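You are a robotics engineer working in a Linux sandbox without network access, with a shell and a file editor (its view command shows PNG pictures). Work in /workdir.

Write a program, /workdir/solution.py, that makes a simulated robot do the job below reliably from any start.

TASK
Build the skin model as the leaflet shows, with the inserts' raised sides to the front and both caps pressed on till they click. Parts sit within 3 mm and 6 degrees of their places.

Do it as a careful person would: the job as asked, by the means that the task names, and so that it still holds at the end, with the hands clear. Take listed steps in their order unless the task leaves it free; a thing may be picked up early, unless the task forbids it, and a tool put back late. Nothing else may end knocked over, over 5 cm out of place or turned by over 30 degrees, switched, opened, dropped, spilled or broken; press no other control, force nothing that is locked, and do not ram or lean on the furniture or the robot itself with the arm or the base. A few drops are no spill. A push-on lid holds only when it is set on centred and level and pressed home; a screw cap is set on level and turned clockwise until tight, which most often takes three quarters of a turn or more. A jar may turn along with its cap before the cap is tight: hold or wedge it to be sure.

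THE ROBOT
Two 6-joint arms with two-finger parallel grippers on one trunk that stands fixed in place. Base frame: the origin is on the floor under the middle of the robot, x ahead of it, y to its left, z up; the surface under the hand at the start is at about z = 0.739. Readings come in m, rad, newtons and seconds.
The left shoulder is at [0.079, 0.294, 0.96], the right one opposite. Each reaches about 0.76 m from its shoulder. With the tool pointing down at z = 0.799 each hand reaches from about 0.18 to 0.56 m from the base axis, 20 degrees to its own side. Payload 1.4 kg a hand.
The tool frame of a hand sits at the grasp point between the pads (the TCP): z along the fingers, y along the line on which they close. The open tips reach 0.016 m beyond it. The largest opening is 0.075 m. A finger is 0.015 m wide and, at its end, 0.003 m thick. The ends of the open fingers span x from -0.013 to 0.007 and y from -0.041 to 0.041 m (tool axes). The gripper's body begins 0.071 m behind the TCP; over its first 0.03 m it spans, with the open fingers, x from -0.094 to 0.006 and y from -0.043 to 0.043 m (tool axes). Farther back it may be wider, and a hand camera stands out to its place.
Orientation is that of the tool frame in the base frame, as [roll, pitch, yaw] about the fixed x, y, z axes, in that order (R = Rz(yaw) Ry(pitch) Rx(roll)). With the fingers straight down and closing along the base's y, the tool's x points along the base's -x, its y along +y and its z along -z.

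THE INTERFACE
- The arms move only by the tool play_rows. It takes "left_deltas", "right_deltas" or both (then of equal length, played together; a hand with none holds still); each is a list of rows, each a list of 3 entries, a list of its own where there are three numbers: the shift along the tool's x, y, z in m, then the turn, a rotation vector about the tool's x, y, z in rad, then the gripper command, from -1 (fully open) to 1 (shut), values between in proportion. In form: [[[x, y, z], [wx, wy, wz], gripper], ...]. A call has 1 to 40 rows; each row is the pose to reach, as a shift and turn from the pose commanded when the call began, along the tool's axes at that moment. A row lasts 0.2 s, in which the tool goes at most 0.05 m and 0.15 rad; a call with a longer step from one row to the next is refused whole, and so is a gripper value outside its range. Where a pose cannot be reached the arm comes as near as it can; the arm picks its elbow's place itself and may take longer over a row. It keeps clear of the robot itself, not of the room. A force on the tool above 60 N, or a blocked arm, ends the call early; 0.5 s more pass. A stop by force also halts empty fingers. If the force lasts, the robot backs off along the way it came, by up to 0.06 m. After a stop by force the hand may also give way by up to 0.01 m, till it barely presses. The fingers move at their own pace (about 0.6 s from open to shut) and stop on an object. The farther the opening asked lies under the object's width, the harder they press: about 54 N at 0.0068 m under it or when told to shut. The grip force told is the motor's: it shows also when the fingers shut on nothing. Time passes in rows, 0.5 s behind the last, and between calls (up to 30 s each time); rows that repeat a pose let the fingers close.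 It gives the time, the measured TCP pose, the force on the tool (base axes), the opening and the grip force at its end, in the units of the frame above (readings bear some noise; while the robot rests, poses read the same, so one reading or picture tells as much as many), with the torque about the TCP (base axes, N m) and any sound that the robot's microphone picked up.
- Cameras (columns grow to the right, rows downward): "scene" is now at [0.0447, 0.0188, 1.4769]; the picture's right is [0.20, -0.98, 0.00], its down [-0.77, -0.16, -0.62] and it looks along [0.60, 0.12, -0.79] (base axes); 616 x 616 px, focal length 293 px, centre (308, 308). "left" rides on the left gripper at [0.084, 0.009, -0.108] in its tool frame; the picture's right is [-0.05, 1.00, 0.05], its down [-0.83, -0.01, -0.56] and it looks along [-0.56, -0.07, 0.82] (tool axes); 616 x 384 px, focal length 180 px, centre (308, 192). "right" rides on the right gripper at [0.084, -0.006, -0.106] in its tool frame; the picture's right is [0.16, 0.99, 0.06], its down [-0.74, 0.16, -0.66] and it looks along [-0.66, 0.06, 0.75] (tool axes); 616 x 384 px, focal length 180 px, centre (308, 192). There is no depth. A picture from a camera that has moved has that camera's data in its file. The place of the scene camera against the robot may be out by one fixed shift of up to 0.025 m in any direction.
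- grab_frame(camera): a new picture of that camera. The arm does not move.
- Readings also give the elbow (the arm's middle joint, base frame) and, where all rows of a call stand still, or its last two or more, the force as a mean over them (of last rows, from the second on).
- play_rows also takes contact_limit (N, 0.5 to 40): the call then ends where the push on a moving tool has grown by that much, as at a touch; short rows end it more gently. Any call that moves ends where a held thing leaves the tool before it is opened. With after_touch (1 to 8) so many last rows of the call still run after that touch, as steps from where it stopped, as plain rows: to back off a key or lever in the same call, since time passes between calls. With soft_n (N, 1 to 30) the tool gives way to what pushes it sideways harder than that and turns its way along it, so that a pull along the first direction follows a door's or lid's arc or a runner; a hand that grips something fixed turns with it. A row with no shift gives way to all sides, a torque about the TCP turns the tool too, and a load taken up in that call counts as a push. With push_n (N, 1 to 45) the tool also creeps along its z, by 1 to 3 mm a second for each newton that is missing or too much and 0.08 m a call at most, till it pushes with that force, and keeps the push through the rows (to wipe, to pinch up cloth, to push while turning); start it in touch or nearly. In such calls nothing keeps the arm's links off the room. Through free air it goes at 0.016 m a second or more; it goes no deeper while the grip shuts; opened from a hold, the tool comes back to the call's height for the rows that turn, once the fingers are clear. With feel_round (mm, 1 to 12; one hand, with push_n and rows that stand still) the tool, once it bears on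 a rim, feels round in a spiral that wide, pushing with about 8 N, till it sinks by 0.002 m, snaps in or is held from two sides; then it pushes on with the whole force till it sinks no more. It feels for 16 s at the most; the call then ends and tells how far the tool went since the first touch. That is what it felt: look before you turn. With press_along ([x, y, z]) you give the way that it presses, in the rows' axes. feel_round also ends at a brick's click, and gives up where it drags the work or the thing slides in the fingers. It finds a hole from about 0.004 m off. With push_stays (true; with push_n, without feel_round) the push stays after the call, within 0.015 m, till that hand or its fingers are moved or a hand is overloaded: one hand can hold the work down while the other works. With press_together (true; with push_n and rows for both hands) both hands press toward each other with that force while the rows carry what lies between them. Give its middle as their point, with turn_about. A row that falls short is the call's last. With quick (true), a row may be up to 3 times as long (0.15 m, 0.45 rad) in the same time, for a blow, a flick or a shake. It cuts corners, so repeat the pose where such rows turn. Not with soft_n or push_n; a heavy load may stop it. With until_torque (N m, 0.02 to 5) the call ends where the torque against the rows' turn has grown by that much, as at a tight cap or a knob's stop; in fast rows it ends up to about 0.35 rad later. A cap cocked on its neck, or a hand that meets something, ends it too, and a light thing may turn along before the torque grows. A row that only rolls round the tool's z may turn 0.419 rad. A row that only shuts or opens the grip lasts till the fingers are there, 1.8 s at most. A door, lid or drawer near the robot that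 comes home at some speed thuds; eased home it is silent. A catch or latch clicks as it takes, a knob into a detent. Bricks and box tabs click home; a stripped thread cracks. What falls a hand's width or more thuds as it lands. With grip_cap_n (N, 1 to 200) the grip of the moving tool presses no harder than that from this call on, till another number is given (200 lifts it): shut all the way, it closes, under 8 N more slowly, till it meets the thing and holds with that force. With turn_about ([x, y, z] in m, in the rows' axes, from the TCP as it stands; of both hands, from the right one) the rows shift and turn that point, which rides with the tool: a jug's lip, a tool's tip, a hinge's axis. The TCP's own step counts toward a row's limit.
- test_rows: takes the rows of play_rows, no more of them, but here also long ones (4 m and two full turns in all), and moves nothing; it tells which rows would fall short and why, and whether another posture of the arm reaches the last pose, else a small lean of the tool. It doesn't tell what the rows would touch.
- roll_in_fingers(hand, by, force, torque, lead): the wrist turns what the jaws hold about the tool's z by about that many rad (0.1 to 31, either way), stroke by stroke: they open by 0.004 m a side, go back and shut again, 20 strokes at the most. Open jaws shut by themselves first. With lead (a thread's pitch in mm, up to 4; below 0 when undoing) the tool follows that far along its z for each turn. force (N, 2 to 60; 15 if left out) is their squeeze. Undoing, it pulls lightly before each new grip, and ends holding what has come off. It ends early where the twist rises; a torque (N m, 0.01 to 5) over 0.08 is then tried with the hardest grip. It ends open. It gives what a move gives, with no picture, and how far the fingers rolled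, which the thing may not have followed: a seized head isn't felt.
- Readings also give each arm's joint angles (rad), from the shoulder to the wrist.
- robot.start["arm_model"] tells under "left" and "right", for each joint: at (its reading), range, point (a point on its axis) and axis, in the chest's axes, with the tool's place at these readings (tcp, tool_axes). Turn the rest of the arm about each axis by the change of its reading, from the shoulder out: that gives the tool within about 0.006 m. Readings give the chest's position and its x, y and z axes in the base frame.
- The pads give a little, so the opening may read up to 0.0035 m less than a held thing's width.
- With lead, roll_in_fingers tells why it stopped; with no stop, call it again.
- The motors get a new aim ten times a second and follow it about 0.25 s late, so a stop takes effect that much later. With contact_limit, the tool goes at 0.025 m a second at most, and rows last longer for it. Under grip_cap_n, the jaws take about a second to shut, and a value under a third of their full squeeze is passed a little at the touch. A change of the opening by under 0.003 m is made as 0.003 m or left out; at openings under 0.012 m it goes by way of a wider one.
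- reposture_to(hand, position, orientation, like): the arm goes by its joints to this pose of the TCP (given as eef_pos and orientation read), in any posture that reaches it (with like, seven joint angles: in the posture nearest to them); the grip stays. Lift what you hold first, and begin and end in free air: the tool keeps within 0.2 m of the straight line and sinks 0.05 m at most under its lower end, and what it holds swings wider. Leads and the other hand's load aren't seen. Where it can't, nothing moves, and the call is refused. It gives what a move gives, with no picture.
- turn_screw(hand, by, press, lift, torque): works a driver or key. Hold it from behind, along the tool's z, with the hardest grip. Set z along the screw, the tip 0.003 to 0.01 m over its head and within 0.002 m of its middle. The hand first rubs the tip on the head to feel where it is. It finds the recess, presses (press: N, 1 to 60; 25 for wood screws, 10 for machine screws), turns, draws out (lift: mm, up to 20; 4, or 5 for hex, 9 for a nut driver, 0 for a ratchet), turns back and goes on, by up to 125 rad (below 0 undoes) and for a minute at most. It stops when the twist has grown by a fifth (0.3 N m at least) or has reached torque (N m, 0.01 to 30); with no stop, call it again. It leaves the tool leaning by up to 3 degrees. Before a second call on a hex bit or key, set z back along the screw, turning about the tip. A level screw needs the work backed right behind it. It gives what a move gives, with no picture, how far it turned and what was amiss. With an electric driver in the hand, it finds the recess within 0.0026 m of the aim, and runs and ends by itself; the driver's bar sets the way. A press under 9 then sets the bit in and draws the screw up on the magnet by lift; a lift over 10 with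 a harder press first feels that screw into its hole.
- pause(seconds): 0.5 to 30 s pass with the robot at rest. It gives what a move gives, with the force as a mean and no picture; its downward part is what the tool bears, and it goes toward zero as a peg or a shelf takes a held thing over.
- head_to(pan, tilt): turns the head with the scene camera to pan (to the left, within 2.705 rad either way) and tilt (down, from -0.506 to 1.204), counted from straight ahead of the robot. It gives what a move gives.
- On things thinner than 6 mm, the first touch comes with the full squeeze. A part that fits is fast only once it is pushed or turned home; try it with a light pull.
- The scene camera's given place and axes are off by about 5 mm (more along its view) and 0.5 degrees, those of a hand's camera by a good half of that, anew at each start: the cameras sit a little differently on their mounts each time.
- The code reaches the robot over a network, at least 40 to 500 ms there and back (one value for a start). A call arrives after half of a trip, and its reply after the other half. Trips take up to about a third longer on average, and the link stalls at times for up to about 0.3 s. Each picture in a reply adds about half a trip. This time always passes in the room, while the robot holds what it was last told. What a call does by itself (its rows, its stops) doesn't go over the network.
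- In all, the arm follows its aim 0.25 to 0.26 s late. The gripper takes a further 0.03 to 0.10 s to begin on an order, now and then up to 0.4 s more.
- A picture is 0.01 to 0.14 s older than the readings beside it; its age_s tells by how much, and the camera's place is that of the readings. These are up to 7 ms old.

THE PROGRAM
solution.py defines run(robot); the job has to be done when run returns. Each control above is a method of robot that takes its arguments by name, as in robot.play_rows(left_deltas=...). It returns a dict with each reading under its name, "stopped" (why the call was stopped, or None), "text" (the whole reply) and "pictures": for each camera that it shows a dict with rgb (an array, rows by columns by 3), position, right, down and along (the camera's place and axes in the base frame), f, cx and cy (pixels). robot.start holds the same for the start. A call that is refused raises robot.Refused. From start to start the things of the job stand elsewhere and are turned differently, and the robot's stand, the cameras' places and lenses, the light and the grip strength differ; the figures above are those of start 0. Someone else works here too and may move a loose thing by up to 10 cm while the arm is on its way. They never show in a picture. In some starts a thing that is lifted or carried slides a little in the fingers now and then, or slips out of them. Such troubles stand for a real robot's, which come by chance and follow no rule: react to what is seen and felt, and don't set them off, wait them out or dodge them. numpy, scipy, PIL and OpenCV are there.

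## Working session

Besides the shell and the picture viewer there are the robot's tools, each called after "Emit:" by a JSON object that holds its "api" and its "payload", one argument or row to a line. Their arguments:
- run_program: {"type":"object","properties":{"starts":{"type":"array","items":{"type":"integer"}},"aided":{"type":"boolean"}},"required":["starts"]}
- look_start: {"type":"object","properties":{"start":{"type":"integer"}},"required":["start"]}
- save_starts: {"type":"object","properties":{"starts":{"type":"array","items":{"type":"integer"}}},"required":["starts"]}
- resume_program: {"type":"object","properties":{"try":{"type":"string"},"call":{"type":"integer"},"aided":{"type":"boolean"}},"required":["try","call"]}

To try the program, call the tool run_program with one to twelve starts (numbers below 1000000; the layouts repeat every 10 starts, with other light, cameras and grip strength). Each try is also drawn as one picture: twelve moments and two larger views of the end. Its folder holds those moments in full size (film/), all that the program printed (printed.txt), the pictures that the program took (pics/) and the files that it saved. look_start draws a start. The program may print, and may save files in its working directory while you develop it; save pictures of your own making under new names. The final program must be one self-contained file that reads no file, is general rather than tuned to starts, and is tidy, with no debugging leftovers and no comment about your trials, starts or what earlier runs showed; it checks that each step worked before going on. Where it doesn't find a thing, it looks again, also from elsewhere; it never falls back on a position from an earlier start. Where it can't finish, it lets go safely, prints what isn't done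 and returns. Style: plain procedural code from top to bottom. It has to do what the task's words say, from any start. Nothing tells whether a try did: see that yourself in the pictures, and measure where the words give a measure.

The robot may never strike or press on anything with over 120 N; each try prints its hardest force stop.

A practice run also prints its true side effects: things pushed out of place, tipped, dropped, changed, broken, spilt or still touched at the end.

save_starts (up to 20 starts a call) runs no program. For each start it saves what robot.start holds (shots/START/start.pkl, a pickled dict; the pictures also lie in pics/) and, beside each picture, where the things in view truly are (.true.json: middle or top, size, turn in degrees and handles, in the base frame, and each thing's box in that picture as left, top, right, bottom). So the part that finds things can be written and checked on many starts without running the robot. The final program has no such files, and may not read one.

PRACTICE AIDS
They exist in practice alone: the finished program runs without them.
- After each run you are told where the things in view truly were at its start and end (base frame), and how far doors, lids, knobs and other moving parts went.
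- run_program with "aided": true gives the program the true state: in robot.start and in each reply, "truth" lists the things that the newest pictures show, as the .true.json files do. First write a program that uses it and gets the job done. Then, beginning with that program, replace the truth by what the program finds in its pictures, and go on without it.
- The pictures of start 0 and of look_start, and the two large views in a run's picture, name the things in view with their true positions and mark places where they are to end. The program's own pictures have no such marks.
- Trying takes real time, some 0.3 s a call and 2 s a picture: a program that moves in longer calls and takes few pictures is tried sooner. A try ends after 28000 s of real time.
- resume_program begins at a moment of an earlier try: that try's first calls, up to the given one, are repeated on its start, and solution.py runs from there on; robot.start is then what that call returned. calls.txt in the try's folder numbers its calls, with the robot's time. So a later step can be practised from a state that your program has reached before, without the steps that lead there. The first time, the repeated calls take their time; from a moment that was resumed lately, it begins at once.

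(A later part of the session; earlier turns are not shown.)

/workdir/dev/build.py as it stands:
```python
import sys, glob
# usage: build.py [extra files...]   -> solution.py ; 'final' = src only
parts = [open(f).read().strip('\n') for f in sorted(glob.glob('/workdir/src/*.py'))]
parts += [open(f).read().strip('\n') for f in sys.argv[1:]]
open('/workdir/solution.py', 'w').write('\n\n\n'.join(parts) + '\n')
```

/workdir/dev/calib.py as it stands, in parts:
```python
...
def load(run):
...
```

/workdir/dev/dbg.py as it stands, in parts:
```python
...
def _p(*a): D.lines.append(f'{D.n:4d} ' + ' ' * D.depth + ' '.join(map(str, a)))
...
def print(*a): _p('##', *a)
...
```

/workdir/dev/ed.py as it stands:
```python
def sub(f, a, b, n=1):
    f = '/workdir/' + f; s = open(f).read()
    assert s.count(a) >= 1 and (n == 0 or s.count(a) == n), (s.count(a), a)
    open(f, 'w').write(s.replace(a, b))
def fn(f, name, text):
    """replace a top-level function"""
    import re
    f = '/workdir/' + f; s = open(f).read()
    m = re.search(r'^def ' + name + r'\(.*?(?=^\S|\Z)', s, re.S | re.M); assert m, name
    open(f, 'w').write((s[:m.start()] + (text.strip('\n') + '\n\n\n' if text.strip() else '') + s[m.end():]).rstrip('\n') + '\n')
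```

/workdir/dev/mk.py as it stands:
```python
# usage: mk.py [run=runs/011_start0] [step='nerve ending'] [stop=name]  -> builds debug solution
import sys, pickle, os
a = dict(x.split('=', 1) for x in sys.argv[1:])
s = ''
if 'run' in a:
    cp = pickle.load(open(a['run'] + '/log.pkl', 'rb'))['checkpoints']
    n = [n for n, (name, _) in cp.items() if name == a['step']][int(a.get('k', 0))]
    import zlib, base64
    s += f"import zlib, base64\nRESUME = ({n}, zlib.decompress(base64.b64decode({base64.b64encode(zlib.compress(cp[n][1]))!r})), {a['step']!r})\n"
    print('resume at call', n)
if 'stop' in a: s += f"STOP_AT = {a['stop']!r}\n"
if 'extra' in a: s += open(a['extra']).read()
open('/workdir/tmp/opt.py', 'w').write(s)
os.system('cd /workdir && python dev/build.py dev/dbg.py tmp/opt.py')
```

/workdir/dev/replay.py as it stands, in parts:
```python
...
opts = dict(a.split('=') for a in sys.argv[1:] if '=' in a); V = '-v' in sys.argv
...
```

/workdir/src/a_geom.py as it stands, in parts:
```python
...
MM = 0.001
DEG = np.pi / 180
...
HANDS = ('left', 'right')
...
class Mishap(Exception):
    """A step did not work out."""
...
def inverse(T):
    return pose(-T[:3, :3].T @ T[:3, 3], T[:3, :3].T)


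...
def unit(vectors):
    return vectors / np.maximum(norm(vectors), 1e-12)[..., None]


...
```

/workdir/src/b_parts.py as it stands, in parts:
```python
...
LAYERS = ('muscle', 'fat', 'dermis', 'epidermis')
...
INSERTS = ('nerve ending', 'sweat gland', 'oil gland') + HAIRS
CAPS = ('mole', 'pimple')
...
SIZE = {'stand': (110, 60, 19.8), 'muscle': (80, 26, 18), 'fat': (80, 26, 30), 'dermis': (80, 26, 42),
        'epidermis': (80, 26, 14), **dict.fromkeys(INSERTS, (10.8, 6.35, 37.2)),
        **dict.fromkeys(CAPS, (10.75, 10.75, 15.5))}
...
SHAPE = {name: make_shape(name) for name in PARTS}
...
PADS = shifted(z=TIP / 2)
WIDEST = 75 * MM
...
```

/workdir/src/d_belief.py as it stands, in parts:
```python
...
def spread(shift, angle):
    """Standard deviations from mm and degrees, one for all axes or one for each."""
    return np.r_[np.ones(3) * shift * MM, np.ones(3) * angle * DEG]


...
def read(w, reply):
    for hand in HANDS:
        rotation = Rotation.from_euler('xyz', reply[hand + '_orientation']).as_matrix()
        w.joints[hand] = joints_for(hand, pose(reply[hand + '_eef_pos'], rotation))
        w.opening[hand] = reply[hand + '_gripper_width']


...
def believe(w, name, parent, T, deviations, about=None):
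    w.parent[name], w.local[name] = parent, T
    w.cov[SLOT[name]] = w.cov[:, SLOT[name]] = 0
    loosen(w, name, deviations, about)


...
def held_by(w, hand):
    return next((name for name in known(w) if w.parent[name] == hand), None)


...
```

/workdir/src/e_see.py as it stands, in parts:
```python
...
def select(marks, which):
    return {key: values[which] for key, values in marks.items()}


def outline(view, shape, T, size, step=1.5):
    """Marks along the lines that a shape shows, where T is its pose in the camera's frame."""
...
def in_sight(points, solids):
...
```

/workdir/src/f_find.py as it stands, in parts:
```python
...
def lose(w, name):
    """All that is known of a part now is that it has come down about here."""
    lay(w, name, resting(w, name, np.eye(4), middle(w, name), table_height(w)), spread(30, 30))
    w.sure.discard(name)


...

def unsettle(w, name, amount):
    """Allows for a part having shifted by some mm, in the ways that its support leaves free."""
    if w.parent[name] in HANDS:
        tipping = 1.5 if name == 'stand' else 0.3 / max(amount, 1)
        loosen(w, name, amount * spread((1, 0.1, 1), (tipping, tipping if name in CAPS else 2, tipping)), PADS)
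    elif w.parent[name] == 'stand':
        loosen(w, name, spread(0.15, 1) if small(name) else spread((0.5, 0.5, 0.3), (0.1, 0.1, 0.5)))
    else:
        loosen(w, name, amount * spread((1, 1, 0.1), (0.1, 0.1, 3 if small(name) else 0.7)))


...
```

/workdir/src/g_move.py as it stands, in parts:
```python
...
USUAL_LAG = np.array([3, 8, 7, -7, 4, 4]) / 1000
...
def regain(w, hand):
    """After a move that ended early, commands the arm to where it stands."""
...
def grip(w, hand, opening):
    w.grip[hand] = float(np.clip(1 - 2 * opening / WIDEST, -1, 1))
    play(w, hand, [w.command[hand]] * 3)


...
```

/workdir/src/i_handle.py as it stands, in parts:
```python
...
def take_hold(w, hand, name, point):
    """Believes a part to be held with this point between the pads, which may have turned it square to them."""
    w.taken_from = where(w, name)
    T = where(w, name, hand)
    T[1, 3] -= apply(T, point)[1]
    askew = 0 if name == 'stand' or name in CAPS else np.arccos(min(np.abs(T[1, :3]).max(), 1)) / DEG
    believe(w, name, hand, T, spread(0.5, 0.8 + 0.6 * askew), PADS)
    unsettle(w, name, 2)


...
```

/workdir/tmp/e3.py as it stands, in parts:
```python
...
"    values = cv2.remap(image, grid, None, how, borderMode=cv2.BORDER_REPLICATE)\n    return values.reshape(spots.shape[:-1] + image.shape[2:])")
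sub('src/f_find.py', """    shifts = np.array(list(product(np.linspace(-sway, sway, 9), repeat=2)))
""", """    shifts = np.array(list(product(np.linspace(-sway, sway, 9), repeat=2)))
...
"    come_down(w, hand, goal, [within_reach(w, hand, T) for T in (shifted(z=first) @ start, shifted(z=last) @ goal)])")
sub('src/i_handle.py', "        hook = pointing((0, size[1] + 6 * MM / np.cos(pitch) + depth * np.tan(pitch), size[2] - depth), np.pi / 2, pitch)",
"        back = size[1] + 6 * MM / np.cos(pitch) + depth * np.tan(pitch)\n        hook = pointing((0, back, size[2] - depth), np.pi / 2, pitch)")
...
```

```bash
cd /workdir && grep -E "^ *(103|104|107|108|111|112|119|120) " runs/026_start731201/trace.txt | grep look | cut -c1-260; ./py dev/ov.py runs/026_start731201 t/a.png 4 104:dermis,90 108:dermis,90; cat dev/ov.py dev/replay.py
```

```text
 103    look l derm+(0.85 0.98 1.6 x2 n650) fat+(1.00 0.67 0.6 x2 n113) stan+(1.00 1.00 0.1 x2 n39)
 104    look r derm+(0.96 0.98 1.8 x2 n581) fat+(0.99 0.98 1.2 x2 n316) musc+(0.96 0.93 0.7 x2 n216) stan+(0.99 0.98 1.1 x2 n120) epid+(0.85 0.66 0.2 x2 n192)
 107    look l derm+(0.81 0.97 0.8 x2 n651) fat+(0.99 0.68 0.6 x2 n117) musc+(0.91 0.00 3.5 x3 n42) stan+(1.00 1.00 0.3 x2 n45)
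 108    look r derm+(0.71 0.95 2.0 x4 n758) fat+(0.99 0.97 2.7 x2 n319) musc+(0.97 0.96 0.7 x2 n209) stan+(0.99 0.97 1.6 x2 n112) epid+(0.84 0.66 1.1 x2 n190)
 111    look l derm+(0.82 0.97 2.5 x4 n651) fat+(1.00 0.65 0.4 x2 n111) musc-(0.42 0.86 1.4 x3 n81) stan+(1.00 1.00 0.4 x2 n48)
 112    look r derm+(0.71 0.96 1.5 x4 n740) fat+(1.00 0.96 2.1 x2 n316) musc+(0.96 0.94 0.6 x2 n215) stan+(0.99 0.97 1.3 x2 n111) epid+(0.86 0.67 0.6 x2 n190)
 119    look l derm-(0.83 0.97 7.1 x4 n644) fat+(0.86 0.55 0.5 x2 n122) musc-(0.43 0.91 1.4 x3 n82) stan+(0.81 0.83 0.5 x2 n56)
 120    look r derm+(0.57 0.83 1.8 x4 n687) fat+(0.99 0.96 2.2 x2 n316) musc+(0.95 0.95 0.9 x2 n218) stan+(0.98 0.98 0.7 x2 n112) epid+(0.86 0.67 0.7 x2 n194)
# usage: ov.py run out zoom call[:crop] ... ; draws belief (after) over pictures. crop = part name or x0,y0,x1,y1 ; prefix b for before, r raw
exec(open('/workdir/dev/lib.py').read())
run_, out, z = sys.argv[1], sys.argv[2], int(sys.argv[3])
L = {l[0]: l for l in pickle.load(open(run_ + '/log.pkl', 'rb'))['looks']}
def load_view(run_, n, cam):
    first = min(L)
    fs = sorted(glob.glob(f'{run_}/pics/*_{cam}.png'), key=lambda f: int(os.path.basename(f).split('_')[0]))
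    fs = [f for f in fs if int(os.path.basename(f).split('_')[0]) > 0]
    k = [m for m in sorted(L) if L[m][1] == cam].index(n)
    f = fs[len(fs) - len([m for m in L if L[m][1] == cam]) + k]
    p = json.load(open(f[:-4] + '.json')); p['rgb'] = cv2.imread(f)[..., ::-1]
    return make_view(cam + ' camera', p)
if __name__ == '__main__':
    ims = []
    for a in sys.argv[4:]:
        a, _, crop = a.partition(':'); mode = a[0] if a[0] in 'br' else ''; n = int(a.lstrip('br'))
        _, cam, before, after, truth = L[n]
        w = SimpleNamespace(**pickle.loads(before if mode == 'b' else after)); v = load_view(run_, n, cam)
        im = draw(w, v, z, ['fingers'] if mode == 'r' and cam != 'scene' else None)
        if crop:
            if crop[0].isdigit(): x0, y0, x1, y1 = [int(c) * z for c in crop.split(',')]
            else:
                name, _, r = crop.partition(','); r = int(r or 50) * z
                u = project(v, apply(where(w, name, v.camera), SHAPE[name].middle))
                u = (u if cam == 'scene' else v.size - 1 - u) * z
                x0, y0 = np.maximum(u - r, 0).astype(int); x1, y1 = x0 + 2 * r, y0 + 2 * r
            im = im[y0:y1, x0:x1]
        ims.append(im)
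    h, wd = max(i.shape[0] for i in ims), max(i.shape[1] for i in ims); cols = max(1, min(len(ims), 1700 // wd))
    W = np.zeros((h * -(-len(ims) // cols), wd * cols, 3), np.uint8)
    for k, i in enumerate(ims): W[k // cols * h:k // cols * h + i.shape[0], k % cols * wd:k % cols * wd + i.shape[1]] = i
    cv2.imwrite(out, W)
# replay.py [-v] [upto=N|name] runs... : replays the belief with the present code on logged pictures; error of held part vs stand before each peck
exec(open('/workdir/dev/lib.py').read())
opts = dict(a.split('=') for a in sys.argv[1:] if '=' in a); V = '-v' in sys.argv
import inspect as _ins
SRC = {}
def edit(f, a, b):
    s = SRC.get(f) or _ins.getsource(globals()[f]); assert a in s, (f, a); SRC[f] = s.replace(a, b); exec(SRC[f], globals())
for _f in opts.get('patch', '').split(','): _f and exec(open(_f).read())
def name_in(text): return next((n for n in PARTS[::-1] if ' ' + n in ' ' + text), None)
def replay(run):
    L = {l[0]: l for l in looks(run)}; calls = {c[0]: c for c in pickle.load(open(run + '/log.pkl', 'rb'))['calls']}
    w = L[min(L)][2]; w.random = np.random.default_rng(int(opts.get('seed', 0))); done = min(L); out = []; doubt = None; mode = None; stats = []; last = None; part = prev = None; weak = []
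    lines = [(int(l[:4]), l[5:].strip()) for l in open(run + '/trace.txt') if l[:4].strip().isdigit() and int(l[:4]) <= max(L)]
    for i, (n, text) in enumerate(lines):
        for k in range(done + 1, n + 1):
            if k in calls and 'left_eef_pos' in calls[k][3]:
                before = dict(w.joints); read(w, calls[k][3])
                for h in HANDS:
                    if h + '_deltas' in calls[k][2]:
                        d = norm(w.joints[h] - before[h]); shake(w, h, 0.02 + (d + 0.13 * text.startswith('down')) / 1.5 + d / 0.3)
        done = max(done, n); word = text.split()[0]
        if word == '====':
            part = name_in(text)
            if part == opts.get('upto'): break
        if word == '##' and ('slipped' in text or 'missed' in text or 'not found' in text) or n > int(opts.get('n', 9999)): break
        if word in ('pick', 'put', 'pull', 'fit_in', 'locate'): mode, name = word, name_in(text)
        if word == 'line_up': doubt = 1
        if word == 'grip' and mode == 'pick' and text.split()[2] == '0':
            hand = 'left' if text.split()[1] == 'l' else 'right'; nxt = L[min(k for k in L if k > n)][2]
            if nxt.parent.get(name) != hand: break
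            T = where(w, name, hand); c = apply(inverse(nxt.local[name]), TIP * UP); T[1, 3] -= apply(T, c)[1]
            if 'take_hold' in globals(): take_hold(w, hand, name, c)
            else: believe(w, name, hand, T, spread(0.5, 0.7)); unsettle(w, name, 2)
        if word == 'let_go' and mode == 'put': lay(w, name, where(L[min(k for k in L if k > n)][2], name), spread((4, 4, 2), (1, 1, 4)))
        if word == 'let_go' and mode == 'fit_in':
            believe(w, name, 'stand', inverse(where(w, 'stand')) @ seat(w, name), spread(1, 1)); unsettle(w, 'stand', 1); mode = 'seat'
        if word == 'move' and mode == 'pull': lay(w, name, where(L[min(k for k in L if k > n)][2], name), spread((6, 6, 1), (0.3, 0.3, 5)))
        if text.endswith('deeper'):
            doubt = 0.6
            if last is not None: out.append((name, last)); last = None
        if word == 'look':
            _, cam, bef, aft, truth, load = L[n]; w.sure = set(bef.sure)
            if n < 9 and all(h in w.local and h in bef.local for h in HAIRS) and norm(middle(w, HAIRS[0]) - middle(bef, HAIRS[0])) > 0.05:
                a, b = HAIRS; w.local[a], w.local[b] = w.local[b], w.local[a]; k = np.arange(UNKNOWNS); k[SLOT[a]], k[SLOT[b]] = k[SLOT[b]].copy(), k[SLOT[a]].copy(); w.cov = w.cov[k][:, k]
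            if mode == 'put': unsettle(w, name, 1)
            if mode == 'fit_in' and cam == w.parent[name]: unsettle(w, name, doubt); unsettle(w, 'stand', doubt ** 1.5); doubt = 0.2
            view = load()
            if view.camera not in w.local: believe(w, view.camera, None, camera_pose(json.load(open(sorted(glob.glob(run + '/pics/*_scene.json'))[1]))), spread(12, 0.7))
            FITS.clear(); view.seen = track(w, view, [k for k in known(w) if k in w.sure]); stats += ACC; acc = list(ACC); ACC.clear()
            weak += [f'{n}{k[:4]}' for k in view.seen if not view.seen[k]]
            if view.seen.get('stand') and w.parent['stand'] == 'table':
                es = errors(w, truth, ['stand']).get('stand'); tr = [t['centre'] for t in truth if tname(t) == 'stand']
                if es is not None:
                    if prev is not None and tr == prev[1] and norm((es - prev[0])[:2]) > 5 and n > 12: weak.append(f'{n}JUMP')
                    prev = es, tr
            h = held_by(w, 'left') or held_by(w, 'right'); e = errors(w, truth, [k for k in (h, 'stand', 'dermis') if k and w.parent.get(k) in (HANDS + ('stand',) if k != 'stand' else ('table',))])
            base = 'dermis' if 'dermis' in e and h != 'dermis' else 'stand'
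            if mode == 'fit_in' and h in e and base in e:
                up = where(w, 'stand')[:3, 2]; dz = (middle(w, h) - middle(w, base))[2] / MM + 21 * (h in HAIRS) - 54 * (base == 'stand')
                e[h][:2] -= up[:2] * dz + np.cross(UP, middle(w, h) - middle(w, base))[:2] / MM * e[base][3] * DEG
            if mode == 'fit_in' and h in e and base in e: last = np.r_[n, (e[h] - e[base])[:4], e[h][4]]
            if V: print(n, cam[0], *[f'{k[:4]}({s:.2f} {c:.2f} {u:.1f} x{FITS.count(k)})' for k, s, c, u in acc], [k for k in view.seen if not view.seen[k]] or '', last.round(1)[1:] if last is not None and last[0] == n else e.get('stand', np.zeros(0))[:3].round())
            if str(n) in opts.get('draw', '').split(','): cv2.imwrite(f't/r{n}.png', draw(w, view, int(opts.get('z', 3))))
        if word == 'find':
            nm = name_in(text)
            if cam == 'scene':
                forget(w, nm); spot(w, view, [nm], False)
            elif nm in w.local and 'True' in text: find(w, view, nm, middle(w, nm)) or find(w, view, nm, middle(w, nm), 0.14)
            ACC.clear()
        if word == 'on_seat' and 'True' in text:
            if not on_seat(w, view, name): weak.append(f'{n}SEAT')
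            ACC.clear()
    return out, stats, weak
FITS, ACC = [], []; _match, _accept = match, accept
def match(w, view, name, *a, **k): FITS.append(name); return _match(w, view, name, *a, **k)
def accept(w, fit): ACC.append((fit.frame, fit.support, fit.colour, fit.surprise)); _accept(w, fit)
def job(run):
    out, stats, weak = replay(run); first = {}
    for nm, e in out: first.setdefault(nm, []).append(e)
    bad = [f"{nm[:5]}@{int(e[0])}{e[1:].round(1)}" for nm, es in first.items() for e in es[:1] if norm(e[1:3]) > 1.7 or (abs(e[4]) > 2 or abs(e[5]) > 2.5) and nm not in CAPS]
    return run, [(nm, e) for nm, es in first.items() for e in es[:2]], stats, bad, weak
if __name__ == '__main__':
    import multiprocessing as mp
    runs = [a for a in sys.argv[1:] if a.startswith('runs') and os.path.exists(a + '/log.pkl')]; E = []; S = []; U = []
    for run, es, stats, bad, weak in (map(job, runs) if len(runs) == 1 else mp.Pool(2).imap(job, runs)):
        E += es; S += stats; U += weak; low = [round(float(s[1]), 2) for s in stats if s[0] == 'stand'][:10]; low = [x for x in low if x < 0.72]
        if bad or low or any(x[-4:].isupper() for x in weak): print(run[1:].replace('uns/0', '').replace('start', ''), low or '', *[' '.join(b.split()) for b in bad], *[x for x in weak if x[-4:].isupper()], end='; ', flush=True)
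    import collections; print('\nunseen', dict(collections.Counter(x.lstrip('0123456789') for x in U)))
    for g in (LAYERS, INSERTS, CAPS):
        e = np.array([e[1:] for nm, e in E if nm in g])
        if len(e): print(g[0], len(e), 'mean', e.mean(0), 'sd', e.std(0))
    print(*['%s %.3f/%.2f' % (k[:4], *np.mean([s[1::2] for s in S if s[0] == k], 0)) for k in PARTS if any(s[0] == k for s in S)])
```

View /workdir/t/a.png

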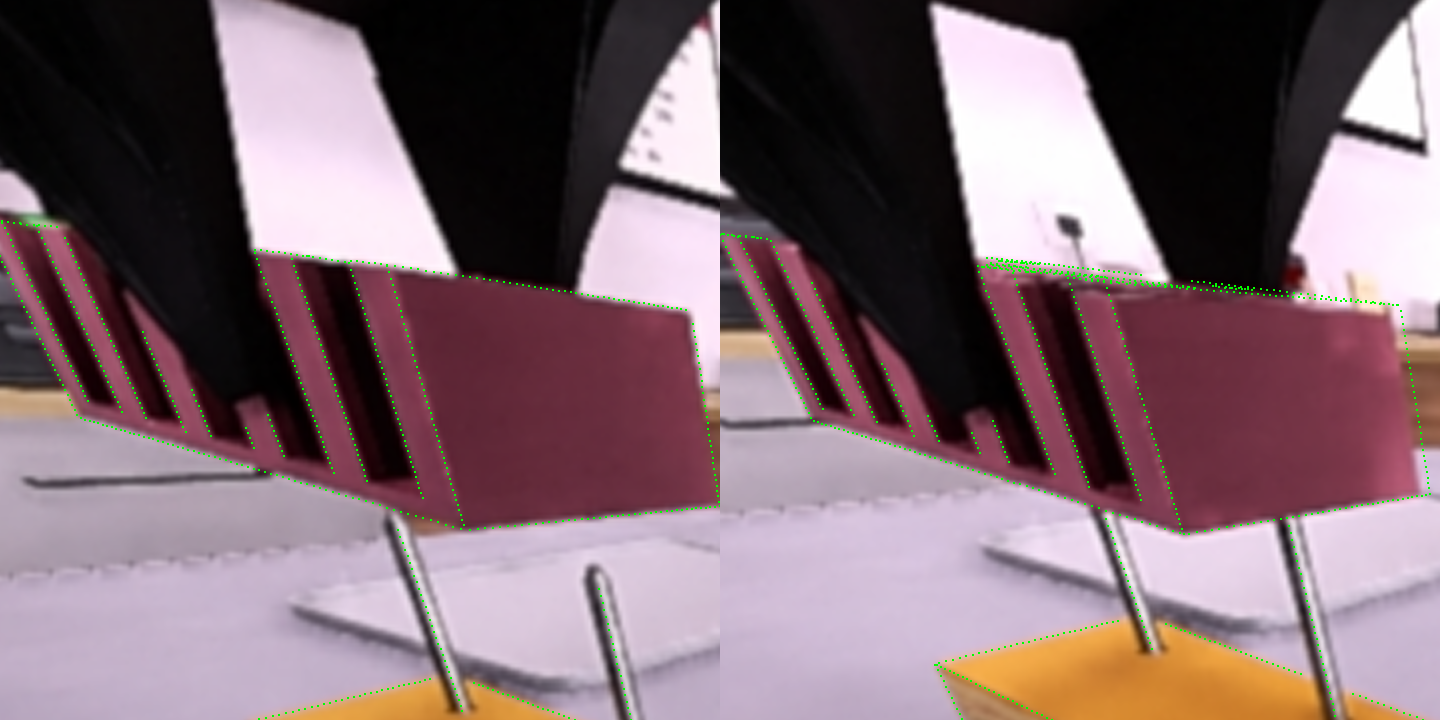

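```bash
cd /workdir && cat > tmp/pB.py <<'EOF'
LIM = float(opts.get('lim', 0.1)); MODE = opts.get('mode', 'all')
_vm = visible_marks
def visible_marks(view, name, T, size, solids, step=1.5):
    m = _vm(view, name, T, size, solids, step)
    if name in LAYERS and len(m['line']):
        rise = -unit(m['seen']) @ T[:3, 2]
        top = m['point'][:, 2] > 0.999 * SIZE[name][2] * MM * size
        bad = top & (rise > 0) & (rise < LIM)
        if MODE == 'near':
            outer = (np.abs(m['point'][:, :2]) > 0.999 * np.array(SIZE[name][:2]) * MM * size).any(1)
            bad &= ~(outer & ~m['rim'])
        m = select(m, ~bad)
    return m
EOF
R="runs/026_start731201 runs/023_start55 runs/025_start60 runs/025_start63 runs/025_start65 runs/025_start64 runs/022_start48 runs/022_start43 runs/026_start444073 runs/026_start8877 runs/023_start59 runs/022_start41"
( time ./py dev/replay.py "upto=nerve ending" $R; for o in "lim=0.1" "lim=0.2" "lim=0.2 mode=near"; do echo "== $o"; ./py dev/replay.py "upto=nerve ending" patch=tmp/pB.py $o $R; done ) 2>&1 | grep -v "^$\|user\|sys"
```

```text
26_731201  dermi@112[-2.3 -5.1 1.5 -1. 0.6]; 23_55  fat@88[-2.3 -3.2 1.9 0.1 -1.8]; 25_60  fat@78[-1.6 -1.4 1. -0.8 -0.4]; 25_63  fat@77[-1.8 -2.3 1. -0.3 -0.7]; 25_65  fat@80[-1.9 -0.6 0.6 -1.1 -0.7]; 22_43 [0.69]; 
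unseen {'musc': 21, 'derm': 20, 'stan': 3, 'fat': 1}
muscle 35 mean [-0.68 -0.41  0.53 -0.29  0.  ] sd [1.08 1.27 0.8  1.4  0.77]
stan 0.962/1.08 musc 0.929/1.19 fat 0.936/1.31 derm 0.810/1.82 epid 0.893/0.79
real	1m18.205s
== lim=0.1
22_43 [0.69]; 
unseen {'musc': 20, 'derm': 19, 'stan': 3, 'fat': 1}
muscle 35 mean [-0.38  0.13 -0.01 -0.22  0.33] sd [0.97 0.65 0.67 1.41 0.51]
stan 0.961/0.98 musc 0.931/1.07 fat 0.955/1.00 derm 0.830/1.60 epid 0.882/0.72
== lim=0.2
22_43 [0.69]; 
unseen {'musc': 22, 'derm': 19, 'stan': 3, 'fat': 1}
muscle 35 mean [-0.39  0.09 -0.01 -0.22  0.33] sd [0.96 0.64 0.67 1.4  0.52]
stan 0.960/0.98 musc 0.936/1.07 fat 0.955/0.99 derm 0.833/1.58 epid 0.891/0.72
== lim=0.2 mode=near
26_731201  194JUMP; 22_43 [0.69]; 
unseen {'musc': 22, 'derm': 19, 'JUMP': 1, 'stan': 3, 'fat': 1}
muscle 35 mean [-0.39  0.09  0.   -0.22  0.35] sd [0.97 0.64 0.7  1.4  0.52]
stan 0.960/0.98 musc 0.940/1.05 fat 0.954/0.99 derm 0.828/1.64 epid 0.882/0.71
```

```bash
cd /workdir && cat > tmp/e4.py <<'EOF'
from ed import *
fn('src/e_see.py', 'visible_marks', '''def visible_marks(view, name, T, size, solids, step=1.5):
    """The marks that nothing hides, less those that merge: the stand's lower rim, a layer's top seen edge-on."""
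    if name == 'fingers':
        return outline(view, SHAPE[name], T, 1, step)
    marks = outline(view, SHAPE[name], T, size, step)
    own = [(solid * [1, 1, 1, size] + [0, 0, 0, 0.05 * MM]) @ inverse(T) for solid in SHAPE[name].solids]
    height = marks['point'][:, 2] / (SIZE[name][2] * MM * size)
    steepness = -unit(marks['seen']) @ T[:3, 2]
    shadowed = (name == 'stand') & (height < 0.53)
    edge_on = (name in LAYERS) & (height > 0.999) & (steepness > 0) & (steepness < 0.15)
    return select(marks, in_sight(marks['seen'], solids + own) & ~shadowed & ~edge_on)
''')
EOF
./py tmp/e4.py; ./py dev/mk.py; ./py dev/replay.py -v n=150 draw=119,127 z=2 runs/026_start731201 | sed -n '/^103/,$p' | cut -c1-250
```

```text
103 l derm(0.84 0.98 1.5 x2) fat(1.00 0.67 0.6 x2) stan(1.00 1.00 0.2 x2)  [0.2 0.4 0.7 0.1 0.5]
104 r derm(0.96 0.98 1.9 x2) fat(1.00 0.98 1.4 x2) musc(0.96 0.93 0.8 x2) stan(0.99 0.98 1.0 x2) epid(0.85 0.66 0.3 x2)  [-0.2 -0.2  0.7 -0.1  0.5]
107 l derm(0.80 0.97 0.8 x2) fat(0.99 0.68 0.5 x2) musc(0.83 0.32 2.2 x3) stan(1.00 1.00 0.2 x2)  [-1.  -0.6  0.8 -0.3  0.7]
108 r derm(0.97 1.00 1.3 x2) fat(1.00 0.97 0.7 x2) musc(0.96 0.94 0.6 x2) stan(0.99 0.98 0.8 x2) epid(0.83 0.66 0.3 x2)  [-1.1 -0.7  0.8 -0.3  0.7]
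111 l derm(0.82 0.97 0.8 x2) fat(1.00 0.65 0.4 x2) stan(1.00 1.00 0.4 x2) ['muscle'] [-0.9 -0.3  0.7 -0.7  0.5]
112 r derm(0.98 1.00 1.0 x2) fat(1.00 0.96 0.5 x2) musc(0.96 0.93 0.5 x2) stan(0.99 0.98 0.7 x2) epid(0.86 0.68 0.2 x2)  [-0.9 -0.4  0.7 -0.7  0.5]
119 l fat(1.00 0.61 0.5 x2) stan(0.97 0.91 0.5 x2) ['dermis', 'muscle'] [ 0.6 -1.1  1.  -4.2 -0.6]
120 r derm(0.70 0.86 3.6 x4) fat(0.98 0.96 4.8 x2) musc(0.96 0.96 1.5 x2) stan(0.98 0.97 1.8 x2) epid(0.87 0.67 1.5 x2)  [ 3.  -0.8 -0.9 -3.9  0. ]
123 l fat(1.00 0.59 1.3 x2) musc(0.77 0.88 1.5 x2) stan(0.85 0.87 0.8 x2) ['dermis'] [ 1.8  1.  -0.4 -7.5  0.1]
124 r derm(0.60 0.73 2.3 x4) fat(0.97 0.97 3.0 x2) musc(0.97 0.95 0.8 x2) stan(0.99 0.97 1.6 x2) epid(0.87 0.67 0.9 x2)  [ 3.6 -2.4 -1.1 -7.6  2.3]
127 l fat(0.98 0.62 0.7 x2) stan(0.79 0.71 0.7 x3) ['dermis', 'muscle'] [ 3.2 -2.2 -1.1 -8.4  1.2]
128 r derm(0.65 0.73 1.5 x4) fat(0.98 0.97 2.1 x2) musc(0.95 0.94 0.8 x2) stan(1.00 0.97 0.7 x2) epid(0.85 0.66 0.4 x2)  [ 5.3 -1.9 -1.9 -7.7  1.9]
130 l fat(0.92 0.63 0.8 x2) musc(0.50 0.91 2.3 x3) stan(0.79 0.72 1.0 x3) ['dermis'] [ 4.8 -2.4 -1.6 -7.2  0.5]
131 r derm(0.65 0.72 1.5 x4) fat(0.98 0.98 1.3 x2) musc(0.95 0.95 0.6 x2) stan(1.00 0.98 0.6 x2) epid(0.86 0.67 0.4 x2)  [ 5.3 -1.3 -0.9 -7.6 -0.7]
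134 l fat(0.99 0.68 1.3 x2) musc(0.51 0.89 2.1 x3) stan(0.79 0.80 1.0 x2) ['dermis'] [ 3.7 -1.9 -0.8 -7.7 -1.6]
135 r derm(0.66 0.73 1.6 x4) fat(0.98 0.97 1.8 x2) musc(0.97 0.94 0.8 x2) stan(0.99 0.97 0.8 x2) epid(0.86 0.67 0.6 x2)  [ 4.7 -2.1 -1.6 -7.6 -0.1]
138 l fat(1.00 0.67 0.6 x2) stan(0.83 0.72 0.7 x4) ['dermis', 'muscle'] [ 5.3  0.5 -2.7 -6.8 -1.7]
139 r derm(0.65 0.72 2.0 x4) fat(0.99 0.97 2.8 x2) musc(0.96 0.91 0.9 x2) stan(0.99 0.98 0.8 x2) epid(0.86 0.67 0.6 x2)  [ 5.1 -2.1 -3.  -7.6 -1.3]
142 l fat(1.00 0.68 1.5 x2) stan(0.78 0.70 1.1 x2) ['dermis', 'muscle'] [ 4.2 -2.8 -2.3 -7.7 -1.8]
143 r derm(0.65 0.73 1.9 x4) fat(0.99 0.98 1.4 x2) musc(0.97 0.96 0.5 x2) stan(0.99 0.98 0.8 x2) epid(0.87 0.67 1.3 x2)  [ 4.8 -2.6 -2.6 -7.7 -1.5]
146 l fat(1.00 0.67 1.0 x2) stan(0.73 0.73 0.8 x4) ['dermis', 'muscle'] [ 3.8 -2.4 -1.8 -8.3 -1.6]
147 r derm(0.66 0.73 1.9 x4) fat(0.99 0.97 1.0 x2) musc(0.97 0.94 0.4 x2) stan(0.98 0.98 0.6 x2) epid(0.87 0.67 0.9 x2)  [ 4.3 -2.5 -1.9 -8.  -1.8]

unseen {'musc': 6, 'derm': 8}
muscle 4 mean [ 0.86 -0.59  0.19 -2.34 -0.26] sd [2.03 1.15 1.25 3.3  0.92]
stan 0.936/0.97 musc 0.912/1.07 fat 0.970/1.28 derm 0.779/1.83 epid 0.863/0.63
```

```bash
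cd /workdir && cat > tmp/q.py <<'EOF'
exec(open('/workdir/dev/lib.py').read())
d = pickle.load(open('runs/026_start731201/log.pkl', 'rb'))
print([(c[0], round(c[3]['left_gripper_width']*1000,1)) for c in d['calls'] if 99 < c[0] < 130 and 'left_gripper_width' in c[3]])
import collections
for r in sorted(glob.glob('runs/02[2356]*')):
    d = pickle.load(open(r + '/log.pkl', 'rb')); out = collections.OrderedDict()
    for n, cam, b, a, truth in d['looks']:
        b, a = (SimpleNamespace(**pickle.loads(x)) for x in (b, a))
        for h in HANDS:
            p = held_by(a, h)
            if p and p != 'stand' and p not in CAPS:
                f = lambda w: round(np.arccos(min(np.abs(w.local[p][1, :3]).max(), 1)) / DEG)
                out.setdefault(p, [f(b)]).append(f(a))
    s = [f'{p[:5]}{v[:2] + v[-1:]}' for p, v in out.items() if max(v) > 4]
    if s: print(r[5:], *s, end='; ')
EOF
./py tmp/q.py
```

```text
[(100, 50.5), (101, 50.5), (102, 50.5), (105, 50.5), (106, 50.5), (109, 50.5), (110, 50.5), (113, 49.6), (114, 49.6), (115, 49.6), (116, 49.6), (117, 49.6), (118, 49.5), (121, 49.5), (122, 48.9), (125, 48.9), (126, 48.9), (129, 48.9)]
022_start43 dermi[12, 12, 12]; 022_start44 epide[8, 8, 8]; 022_start47 dermi[12, 2, 1]; 022_start49 dermi[12, 12, 12]; 023_start57 dermi[12, 0, 0]; 023_start59 epide[8, 1, 1]; 025_start60 dermi[8, 0, 0]; 025_start63 dermi[8, 8, 8]; 025_start67 dermi[12, 3, 3]; 026_start444073 dermi[8, 8, 7]; 026_start512348 dermi[12, 2, 2]; 026_start731201 dermi[8, 8, 0]; 026_start8877 dermi[12, 1, 1]; 
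```

```bash
cd /workdir && cat > tmp/e5.py <<'EOF'
from ed import *
sub('src/f_find.py', '''def unsettle(w, name, amount):''', '''def askew(name, T):
    """By how many degrees the pads may yet turn a part square to them, where T is its pose in the hand."""
    return 0 if name == 'stand' or name in CAPS else np.arccos(min(np.abs(T[1, :3]).max(), 1)) / DEG


def unsettle(w, name, amount):''')
sub('src/f_find.py', "else 0.3 / max(amount, 1)\n", "else 0.3 / max(amount, 1) + 0.15 * max(askew(name, w.local[name]) - 3, 0)\n")
sub('src/i_handle.py', """    askew = 0 if name == 'stand' or name in CAPS else np.arccos(min(np.abs(T[1, :3]).max(), 1)) / DEG
    believe(w, name, hand, T, spread(0.5, 0.8 + 0.6 * askew), PADS)""", """    believe(w, name, hand, T, spread(0.5, 0.8 + 0.6 * askew(name, T)), PADS)""")
EOF
./py tmp/e5.py; grep -n '.\{121,\}' src/*.py; ./py dev/mk.py; ./py dev/replay.py -v n=135 runs/026_start731201 | sed -n '/^111/,$p' | cut -c1-250;  ./py dev/replay.py "upto=nerve ending" runs/02[2356]*
```

```text
111 l derm(0.82 0.97 0.7 x2) fat(1.00 0.65 0.4 x2) stan(1.00 1.00 0.4 x2) ['muscle'] [-0.9 -0.3  0.7 -0.6  0.5]
112 r derm(0.98 1.00 1.0 x2) fat(1.00 0.96 0.5 x2) musc(0.96 0.93 0.5 x2) stan(0.99 0.98 0.7 x2) epid(0.86 0.68 0.3 x2)  [-0.9 -0.4  0.7 -0.7  0.5]
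119 l derm(0.82 0.97 3.7 x2) fat(1.00 0.62 0.5 x2) stan(1.00 1.00 0.5 x2) ['muscle'] [-0.1 -1.   1.1 -0.4 -0. ]
120 r derm(0.96 1.00 1.1 x2) fat(0.99 0.96 0.5 x2) musc(0.96 0.95 0.5 x2) stan(0.99 0.98 0.8 x2) epid(0.85 0.67 0.3 x2)  [-0.2 -1.   1.2 -0.5  0.1]
123 l derm(0.83 0.96 3.0 x4) fat(1.00 0.64 0.4 x2) musc(0.73 0.89 1.2 x2) stan(1.00 0.93 0.2 x2)  [-0.9 -0.6  0.7 -0.1 -0.1]
124 r derm(0.99 1.00 1.2 x2) fat(0.99 0.97 0.3 x2) musc(0.96 0.95 0.4 x2) stan(0.98 0.98 0.6 x2) epid(0.87 0.67 0.2 x2)  [-1.  -0.5  1.  -0.1 -0.1]
127 l derm(0.82 0.98 0.7 x2) fat(1.00 0.66 0.6 x2) stan(1.00 0.92 0.2 x2) ['muscle'] [ 0.1 -0.2  0.8 -0.1 -0.2]
128 r derm(0.95 1.00 1.3 x2) fat(0.99 0.97 0.4 x2) musc(0.96 0.94 0.4 x2) stan(0.99 0.98 0.6 x2) epid(0.87 0.66 0.2 x2)  [ 0.  -0.2  1.  -0.1 -0.2]
130 l derm(0.85 0.96 0.6 x2) fat(1.00 0.67 0.2 x2) musc(0.50 0.92 2.2 x3) stan(1.00 1.00 0.6 x2)  [-0.  -0.4  1.2  0.  -1.1]
131 r derm(0.95 0.98 1.6 x2) fat(0.98 0.98 1.1 x2) musc(0.95 0.95 0.7 x2) stan(1.00 0.97 1.0 x2) epid(0.85 0.67 0.2 x2)  [-0.3 -0.4  1.3 -0.1 -0.9]
134 l derm(0.81 0.98 0.5 x2) fat(0.99 0.67 0.5 x2) musc(0.51 0.90 2.0 x3) stan(1.00 0.92 0.3 x2)  [-0.2 -0.4  1.3 -0.  -0.4]
135 r derm(0.95 1.00 1.4 x2) fat(0.99 0.97 0.4 x2) musc(0.95 0.93 0.5 x2) stan(0.99 0.98 0.8 x2) epid(0.86 0.66 0.2 x2)  [-0.3 -0.4  1.5 -0.2 -0.3]

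unseen {'musc': 3}
muscle 3 mean [-0.29  0.06  0.89 -0.44  0.25] sd [0.47 0.31 0.33 0.45 0.33]
stan 0.965/0.90 musc 0.904/1.04 fat 0.970/0.85 derm 0.862/1.64 epid 0.862/0.43
22_44  muscl@50[ 1. 1.8 -0.9 0.1 0.3]; 22_45  fat@75[ 0.1 -2.3 0.1 -0.5 1.2]; 23_50  muscl@95[ 0.1 2.4 -0.3 -0.8 0.4]; 23_54  muscl@66[ 0.2 2.1 -1. 0.7 -0. ]; 23_56  muscl@47[ 0.8 1.5 -0.4 -0.1 0.1]; 23_58  muscl@57[ 0.1 1.9 0.3 -0.2 -0.2]; 25_67  muscl@49[ 0.2 1.8 -0.2 0.9 -0.4]; 25_68  muscl@55[-0.4 2. 0.4 0. 0.5]; 26_22171  muscl@50[ 1.1 1.9 0. -0.6 1. ]; 26_3372  muscl@52[ 0.1 1.8 -0.5 -0.1 0.3]; 26_60675  fat@77[-1. -2.3 -0.2 -0.4 0.5]; 
unseen {'stan': 25, 'musc': 62, 'derm': 1, 'fat': 4}
muscle 118 mean [-0.37  0.2   0.05 -0.11  0.44] sd [0.48 0.83 0.51 0.43 0.4 ]
stan 0.969/1.00 musc 0.938/1.08 fat 0.948/1.05 derm 0.852/1.61 epid 0.891/0.76
```

```bash
cd /workdir && for f in $(grep -l "slipped" runs/0{15,16,17,18,22,23,25,26}*/trace.txt 2>/dev/null); do grep -q DROP $f && continue; echo $f; grep -B4 -A4 "slipped" $f | cut -c1-170 | tr -s ' '; done
```

```text
runs/016_start12/trace.txt
 15 down l [478. 115. 817.] err [-0.2 -0.5 0.4] 0.3 F [-0. -1. 1.] 
 16 grip l 0 5.4
 17 move l [470. 118. 820.] err [ -8.2 3.1 -21.4] 2.7 F [ 1. -2. -9.] 
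 18 !! stopped in row 4 (left hand): the held thing left the tool; the commanded pose is now the measured one ['stopped in row 4 (left hand): the held thing left the to
 19 ## Trying again: the stand slipped out of the fingers.
 19 bring_stand
 19 locate stand
 20 down l [485. 62. 884.] err [-0.2 -0.3 2.3] 0.3 F [-1. 0. 1.] 
 21 grip l 75 74.9
runs/016_start14/trace.txt
 240 move r [ 563. -153. 790.] err [ 0.2 -0.4 0.1] 0.3 F [ 1. 1. -2.] 
 240 fit_in right epidermis
 240 watch left epidermis
 241 !! stopped in row 7 (right hand): the held thing left the tool; the commanded pose is now the measured one ['stopped in row 7 (right hand): the held thing left the 
 242 ## Trying again: the epidermis slipped out of the fingers.
 242 bring_stand
 242 fetch epidermis
 242 locate epidermis
 243 down r [522. -70. 823.] err [-0.1 0.7 2.3] 0.4 F [2. 0. 1.] 
runs/022_start48/trace.txt
 39 watch right muscle
 40 down r [ 347. -171. 859.] err [-1.8 0.5 -1.9] 0.2 F [ 0. -1. 1.] 
 41 grip r 14 13.7
 42 !! stopped in row 7 (left hand): the held thing left the tool; the commanded pose is now the measured one ['stopped in row 7 (left hand): the held thing left the to
 43 ## Trying again: the muscle slipped out of the fingers.
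 43 bring_stand
 43 fetch muscle
 43 locate muscle
 44 down l [496. 239. 817.] err [0.4 0.9 0.2] 0.3 F [ 1. -1. 1.] 
runs/023_start51/trace.txt
 42 down l [342. 10. 894.] err [-0.3 -0.2 1.3] 0.2 F [-1. -0. 1.] rel [ 0.2 -0.3 6.9 0. -0.2 -0.1] 
 43 look l musc+(0.98 0.95 3.2 x2 n478) stan+(1.00 1.00 0.9 x2 n20)
 44 look r musc+(0.91 0.94 1.7 x2 n274) stan+(0.97 1.00 0.6 x2 n215) epid+(0.92 0.95 0.5 x2 n177)
 45 !! stopped in row 13 (left hand): the held thing left the tool; the commanded pose is now the measured one ['heard: thud', 'stopped in row 13 (left hand): the held
 46 ## Trying again: the muscle slipped out of the fingers.
 46 bring_stand
 46 fetch muscle
 46 locate muscle
 46 park left
runs/026_start512348/trace.txt
 41 watch right muscle
 42 down r [ 351. -178. 862.] err [ 0.2 -0. 0.6] 0.6 F [ 0. -0. 2.] 
 43 grip r 14 14.3
 44 !! stopped in row 7 (left hand): the held thing left the tool; the commanded pose is now the measured one ['stopped in row 7 (left hand): the held thing left the to
 45 ## Trying again: the muscle slipped out of the fingers.
 45 bring_stand
 45 fetch muscle
 45 locate muscle
 46 down l [496. 242. 821.] err [1. 0.1 2.1] 0.2 F [-0. 0. 0.] 
```

```bash
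cd /workdir && cat > dev/drop2.py <<'EOF'
_play = play; _S = SimpleNamespace(rng=None, count={}, plan=None)
def play(w, h, commands):
    if _S.rng is None:
        _S.rng = r = np.random.default_rng(int(abs(w.robot.start['pictures']['scene']['rgb'].sum())) % 99991)
        _S.plan = {'stand': r.integers(2, 5), 'muscle': 2, r.choice(LAYERS[1:]): 2, r.choice(INSERTS): 2, r.choice(CAPS): 2}
    name = held_by(w, h)
    if name in _S.plan:
        _S.count[name] = _S.count.get(name, 0) + 1
        if _S.count[name] == _S.plan[name]:
            k = max(1, int(len(commands) * (_S.rng.uniform(0.2, 0.9) if name == 'stand' else _S.rng.uniform(0.05, 0.4))))
            _p('==== DROP', name, k, len(commands)); _play(w, h, commands[:k])
            w.robot.play_rows(**{h + '_deltas': [[[0, 0, 0], [0, 0, 0], 1 - 2 * min(w.opening[h] + 0.016, WIDEST) / WIDEST]] * 2})
            if name == 'stand':
                w.grip[h] = 0.4; lose(w, name); w.lag[h] = USUAL_LAG; regain(w, h); raise Mishap('the stand slipped out')
            return _play(w, h, commands[k:k + 2] + commands[k + 1:k + 2] * 3)
    _play(w, h, commands)
EOF
grep -A14 "^ *18 " runs/016_start12/trace.txt | cut -c1-250 | tr -s ' '; ./py - <<'EOF'
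import pickle
d = pickle.load(open('/workdir/runs/016_start12/log.pkl','rb'))
for c in d['calls']:
    if 16 <= c[0] <= 21: print(c[0], c[1], c[3]['left_gripper_width'], c[3]['left_eef_pos'], c[3]['left_wrist_force'])
EOF
```

```text
 18 !! stopped in row 4 (left hand): the held thing left the tool; the commanded pose is now the measured one ['stopped in row 4 (left hand): the held thing left the tool; the commanded pose is now the measured one']
 19 ## Trying again: the stand slipped out of the fingers.
 19 bring_stand
 19 locate stand
 20 down l [485. 62. 884.] err [-0.2 -0.3 2.3] 0.3 F [-1. 0. 1.] 
 21 grip l 75 74.9
 22 look l fat+ derm+ epid+
 22 find stand True [450. 80. 744.] -99 0 ([0.46, 0.077, 0.798], -99.0, 0)
 22 pick stand left
 23 down l [464. 121. 848.] err [ 0.2 -1.2 -0.8] 0.3 F [0. 0. 2.] 
 24 grip l 40 40.0
 25 look l stan+ fat+ derm+
 26 down l [463. 122. 816.] err [-1.2 -0. -1.2] 0.1 F [-3. 1. 1.] 
 27 grip l 0 5.4
 28 move l [453. 126. 820.] err [-10.2 4.3 -20.9] 3.2 F [ 1. -0. -8.] 
16 play_rows 0.0054 [0.4903, 0.1062, 0.8251] [-0.3, -0.5, 2.0]
17 play_rows 0.0054 [0.4823, 0.1094, 0.8282] [1.2, -2.4, -8.9]
18 play_rows 0.0 [0.4907, 0.1032, 0.8872] [0.4, 0.2, 0.2]
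19 reposture_to 0.0 [0.4908, 0.1035, 0.8872] [0.9, 0.0, 0.6]
20 play_rows 0.0 [0.4951, 0.0526, 0.8908] [-0.9, 0.0, 1.3]
21 play_rows 0.0749 [0.4952, 0.0529, 0.8905] [-0.8, 0.0, 1.5]
```

```bash
cd /workdir && ./py dev/mk.py extra=dev/drop2.py
```

```text
(no output)
```

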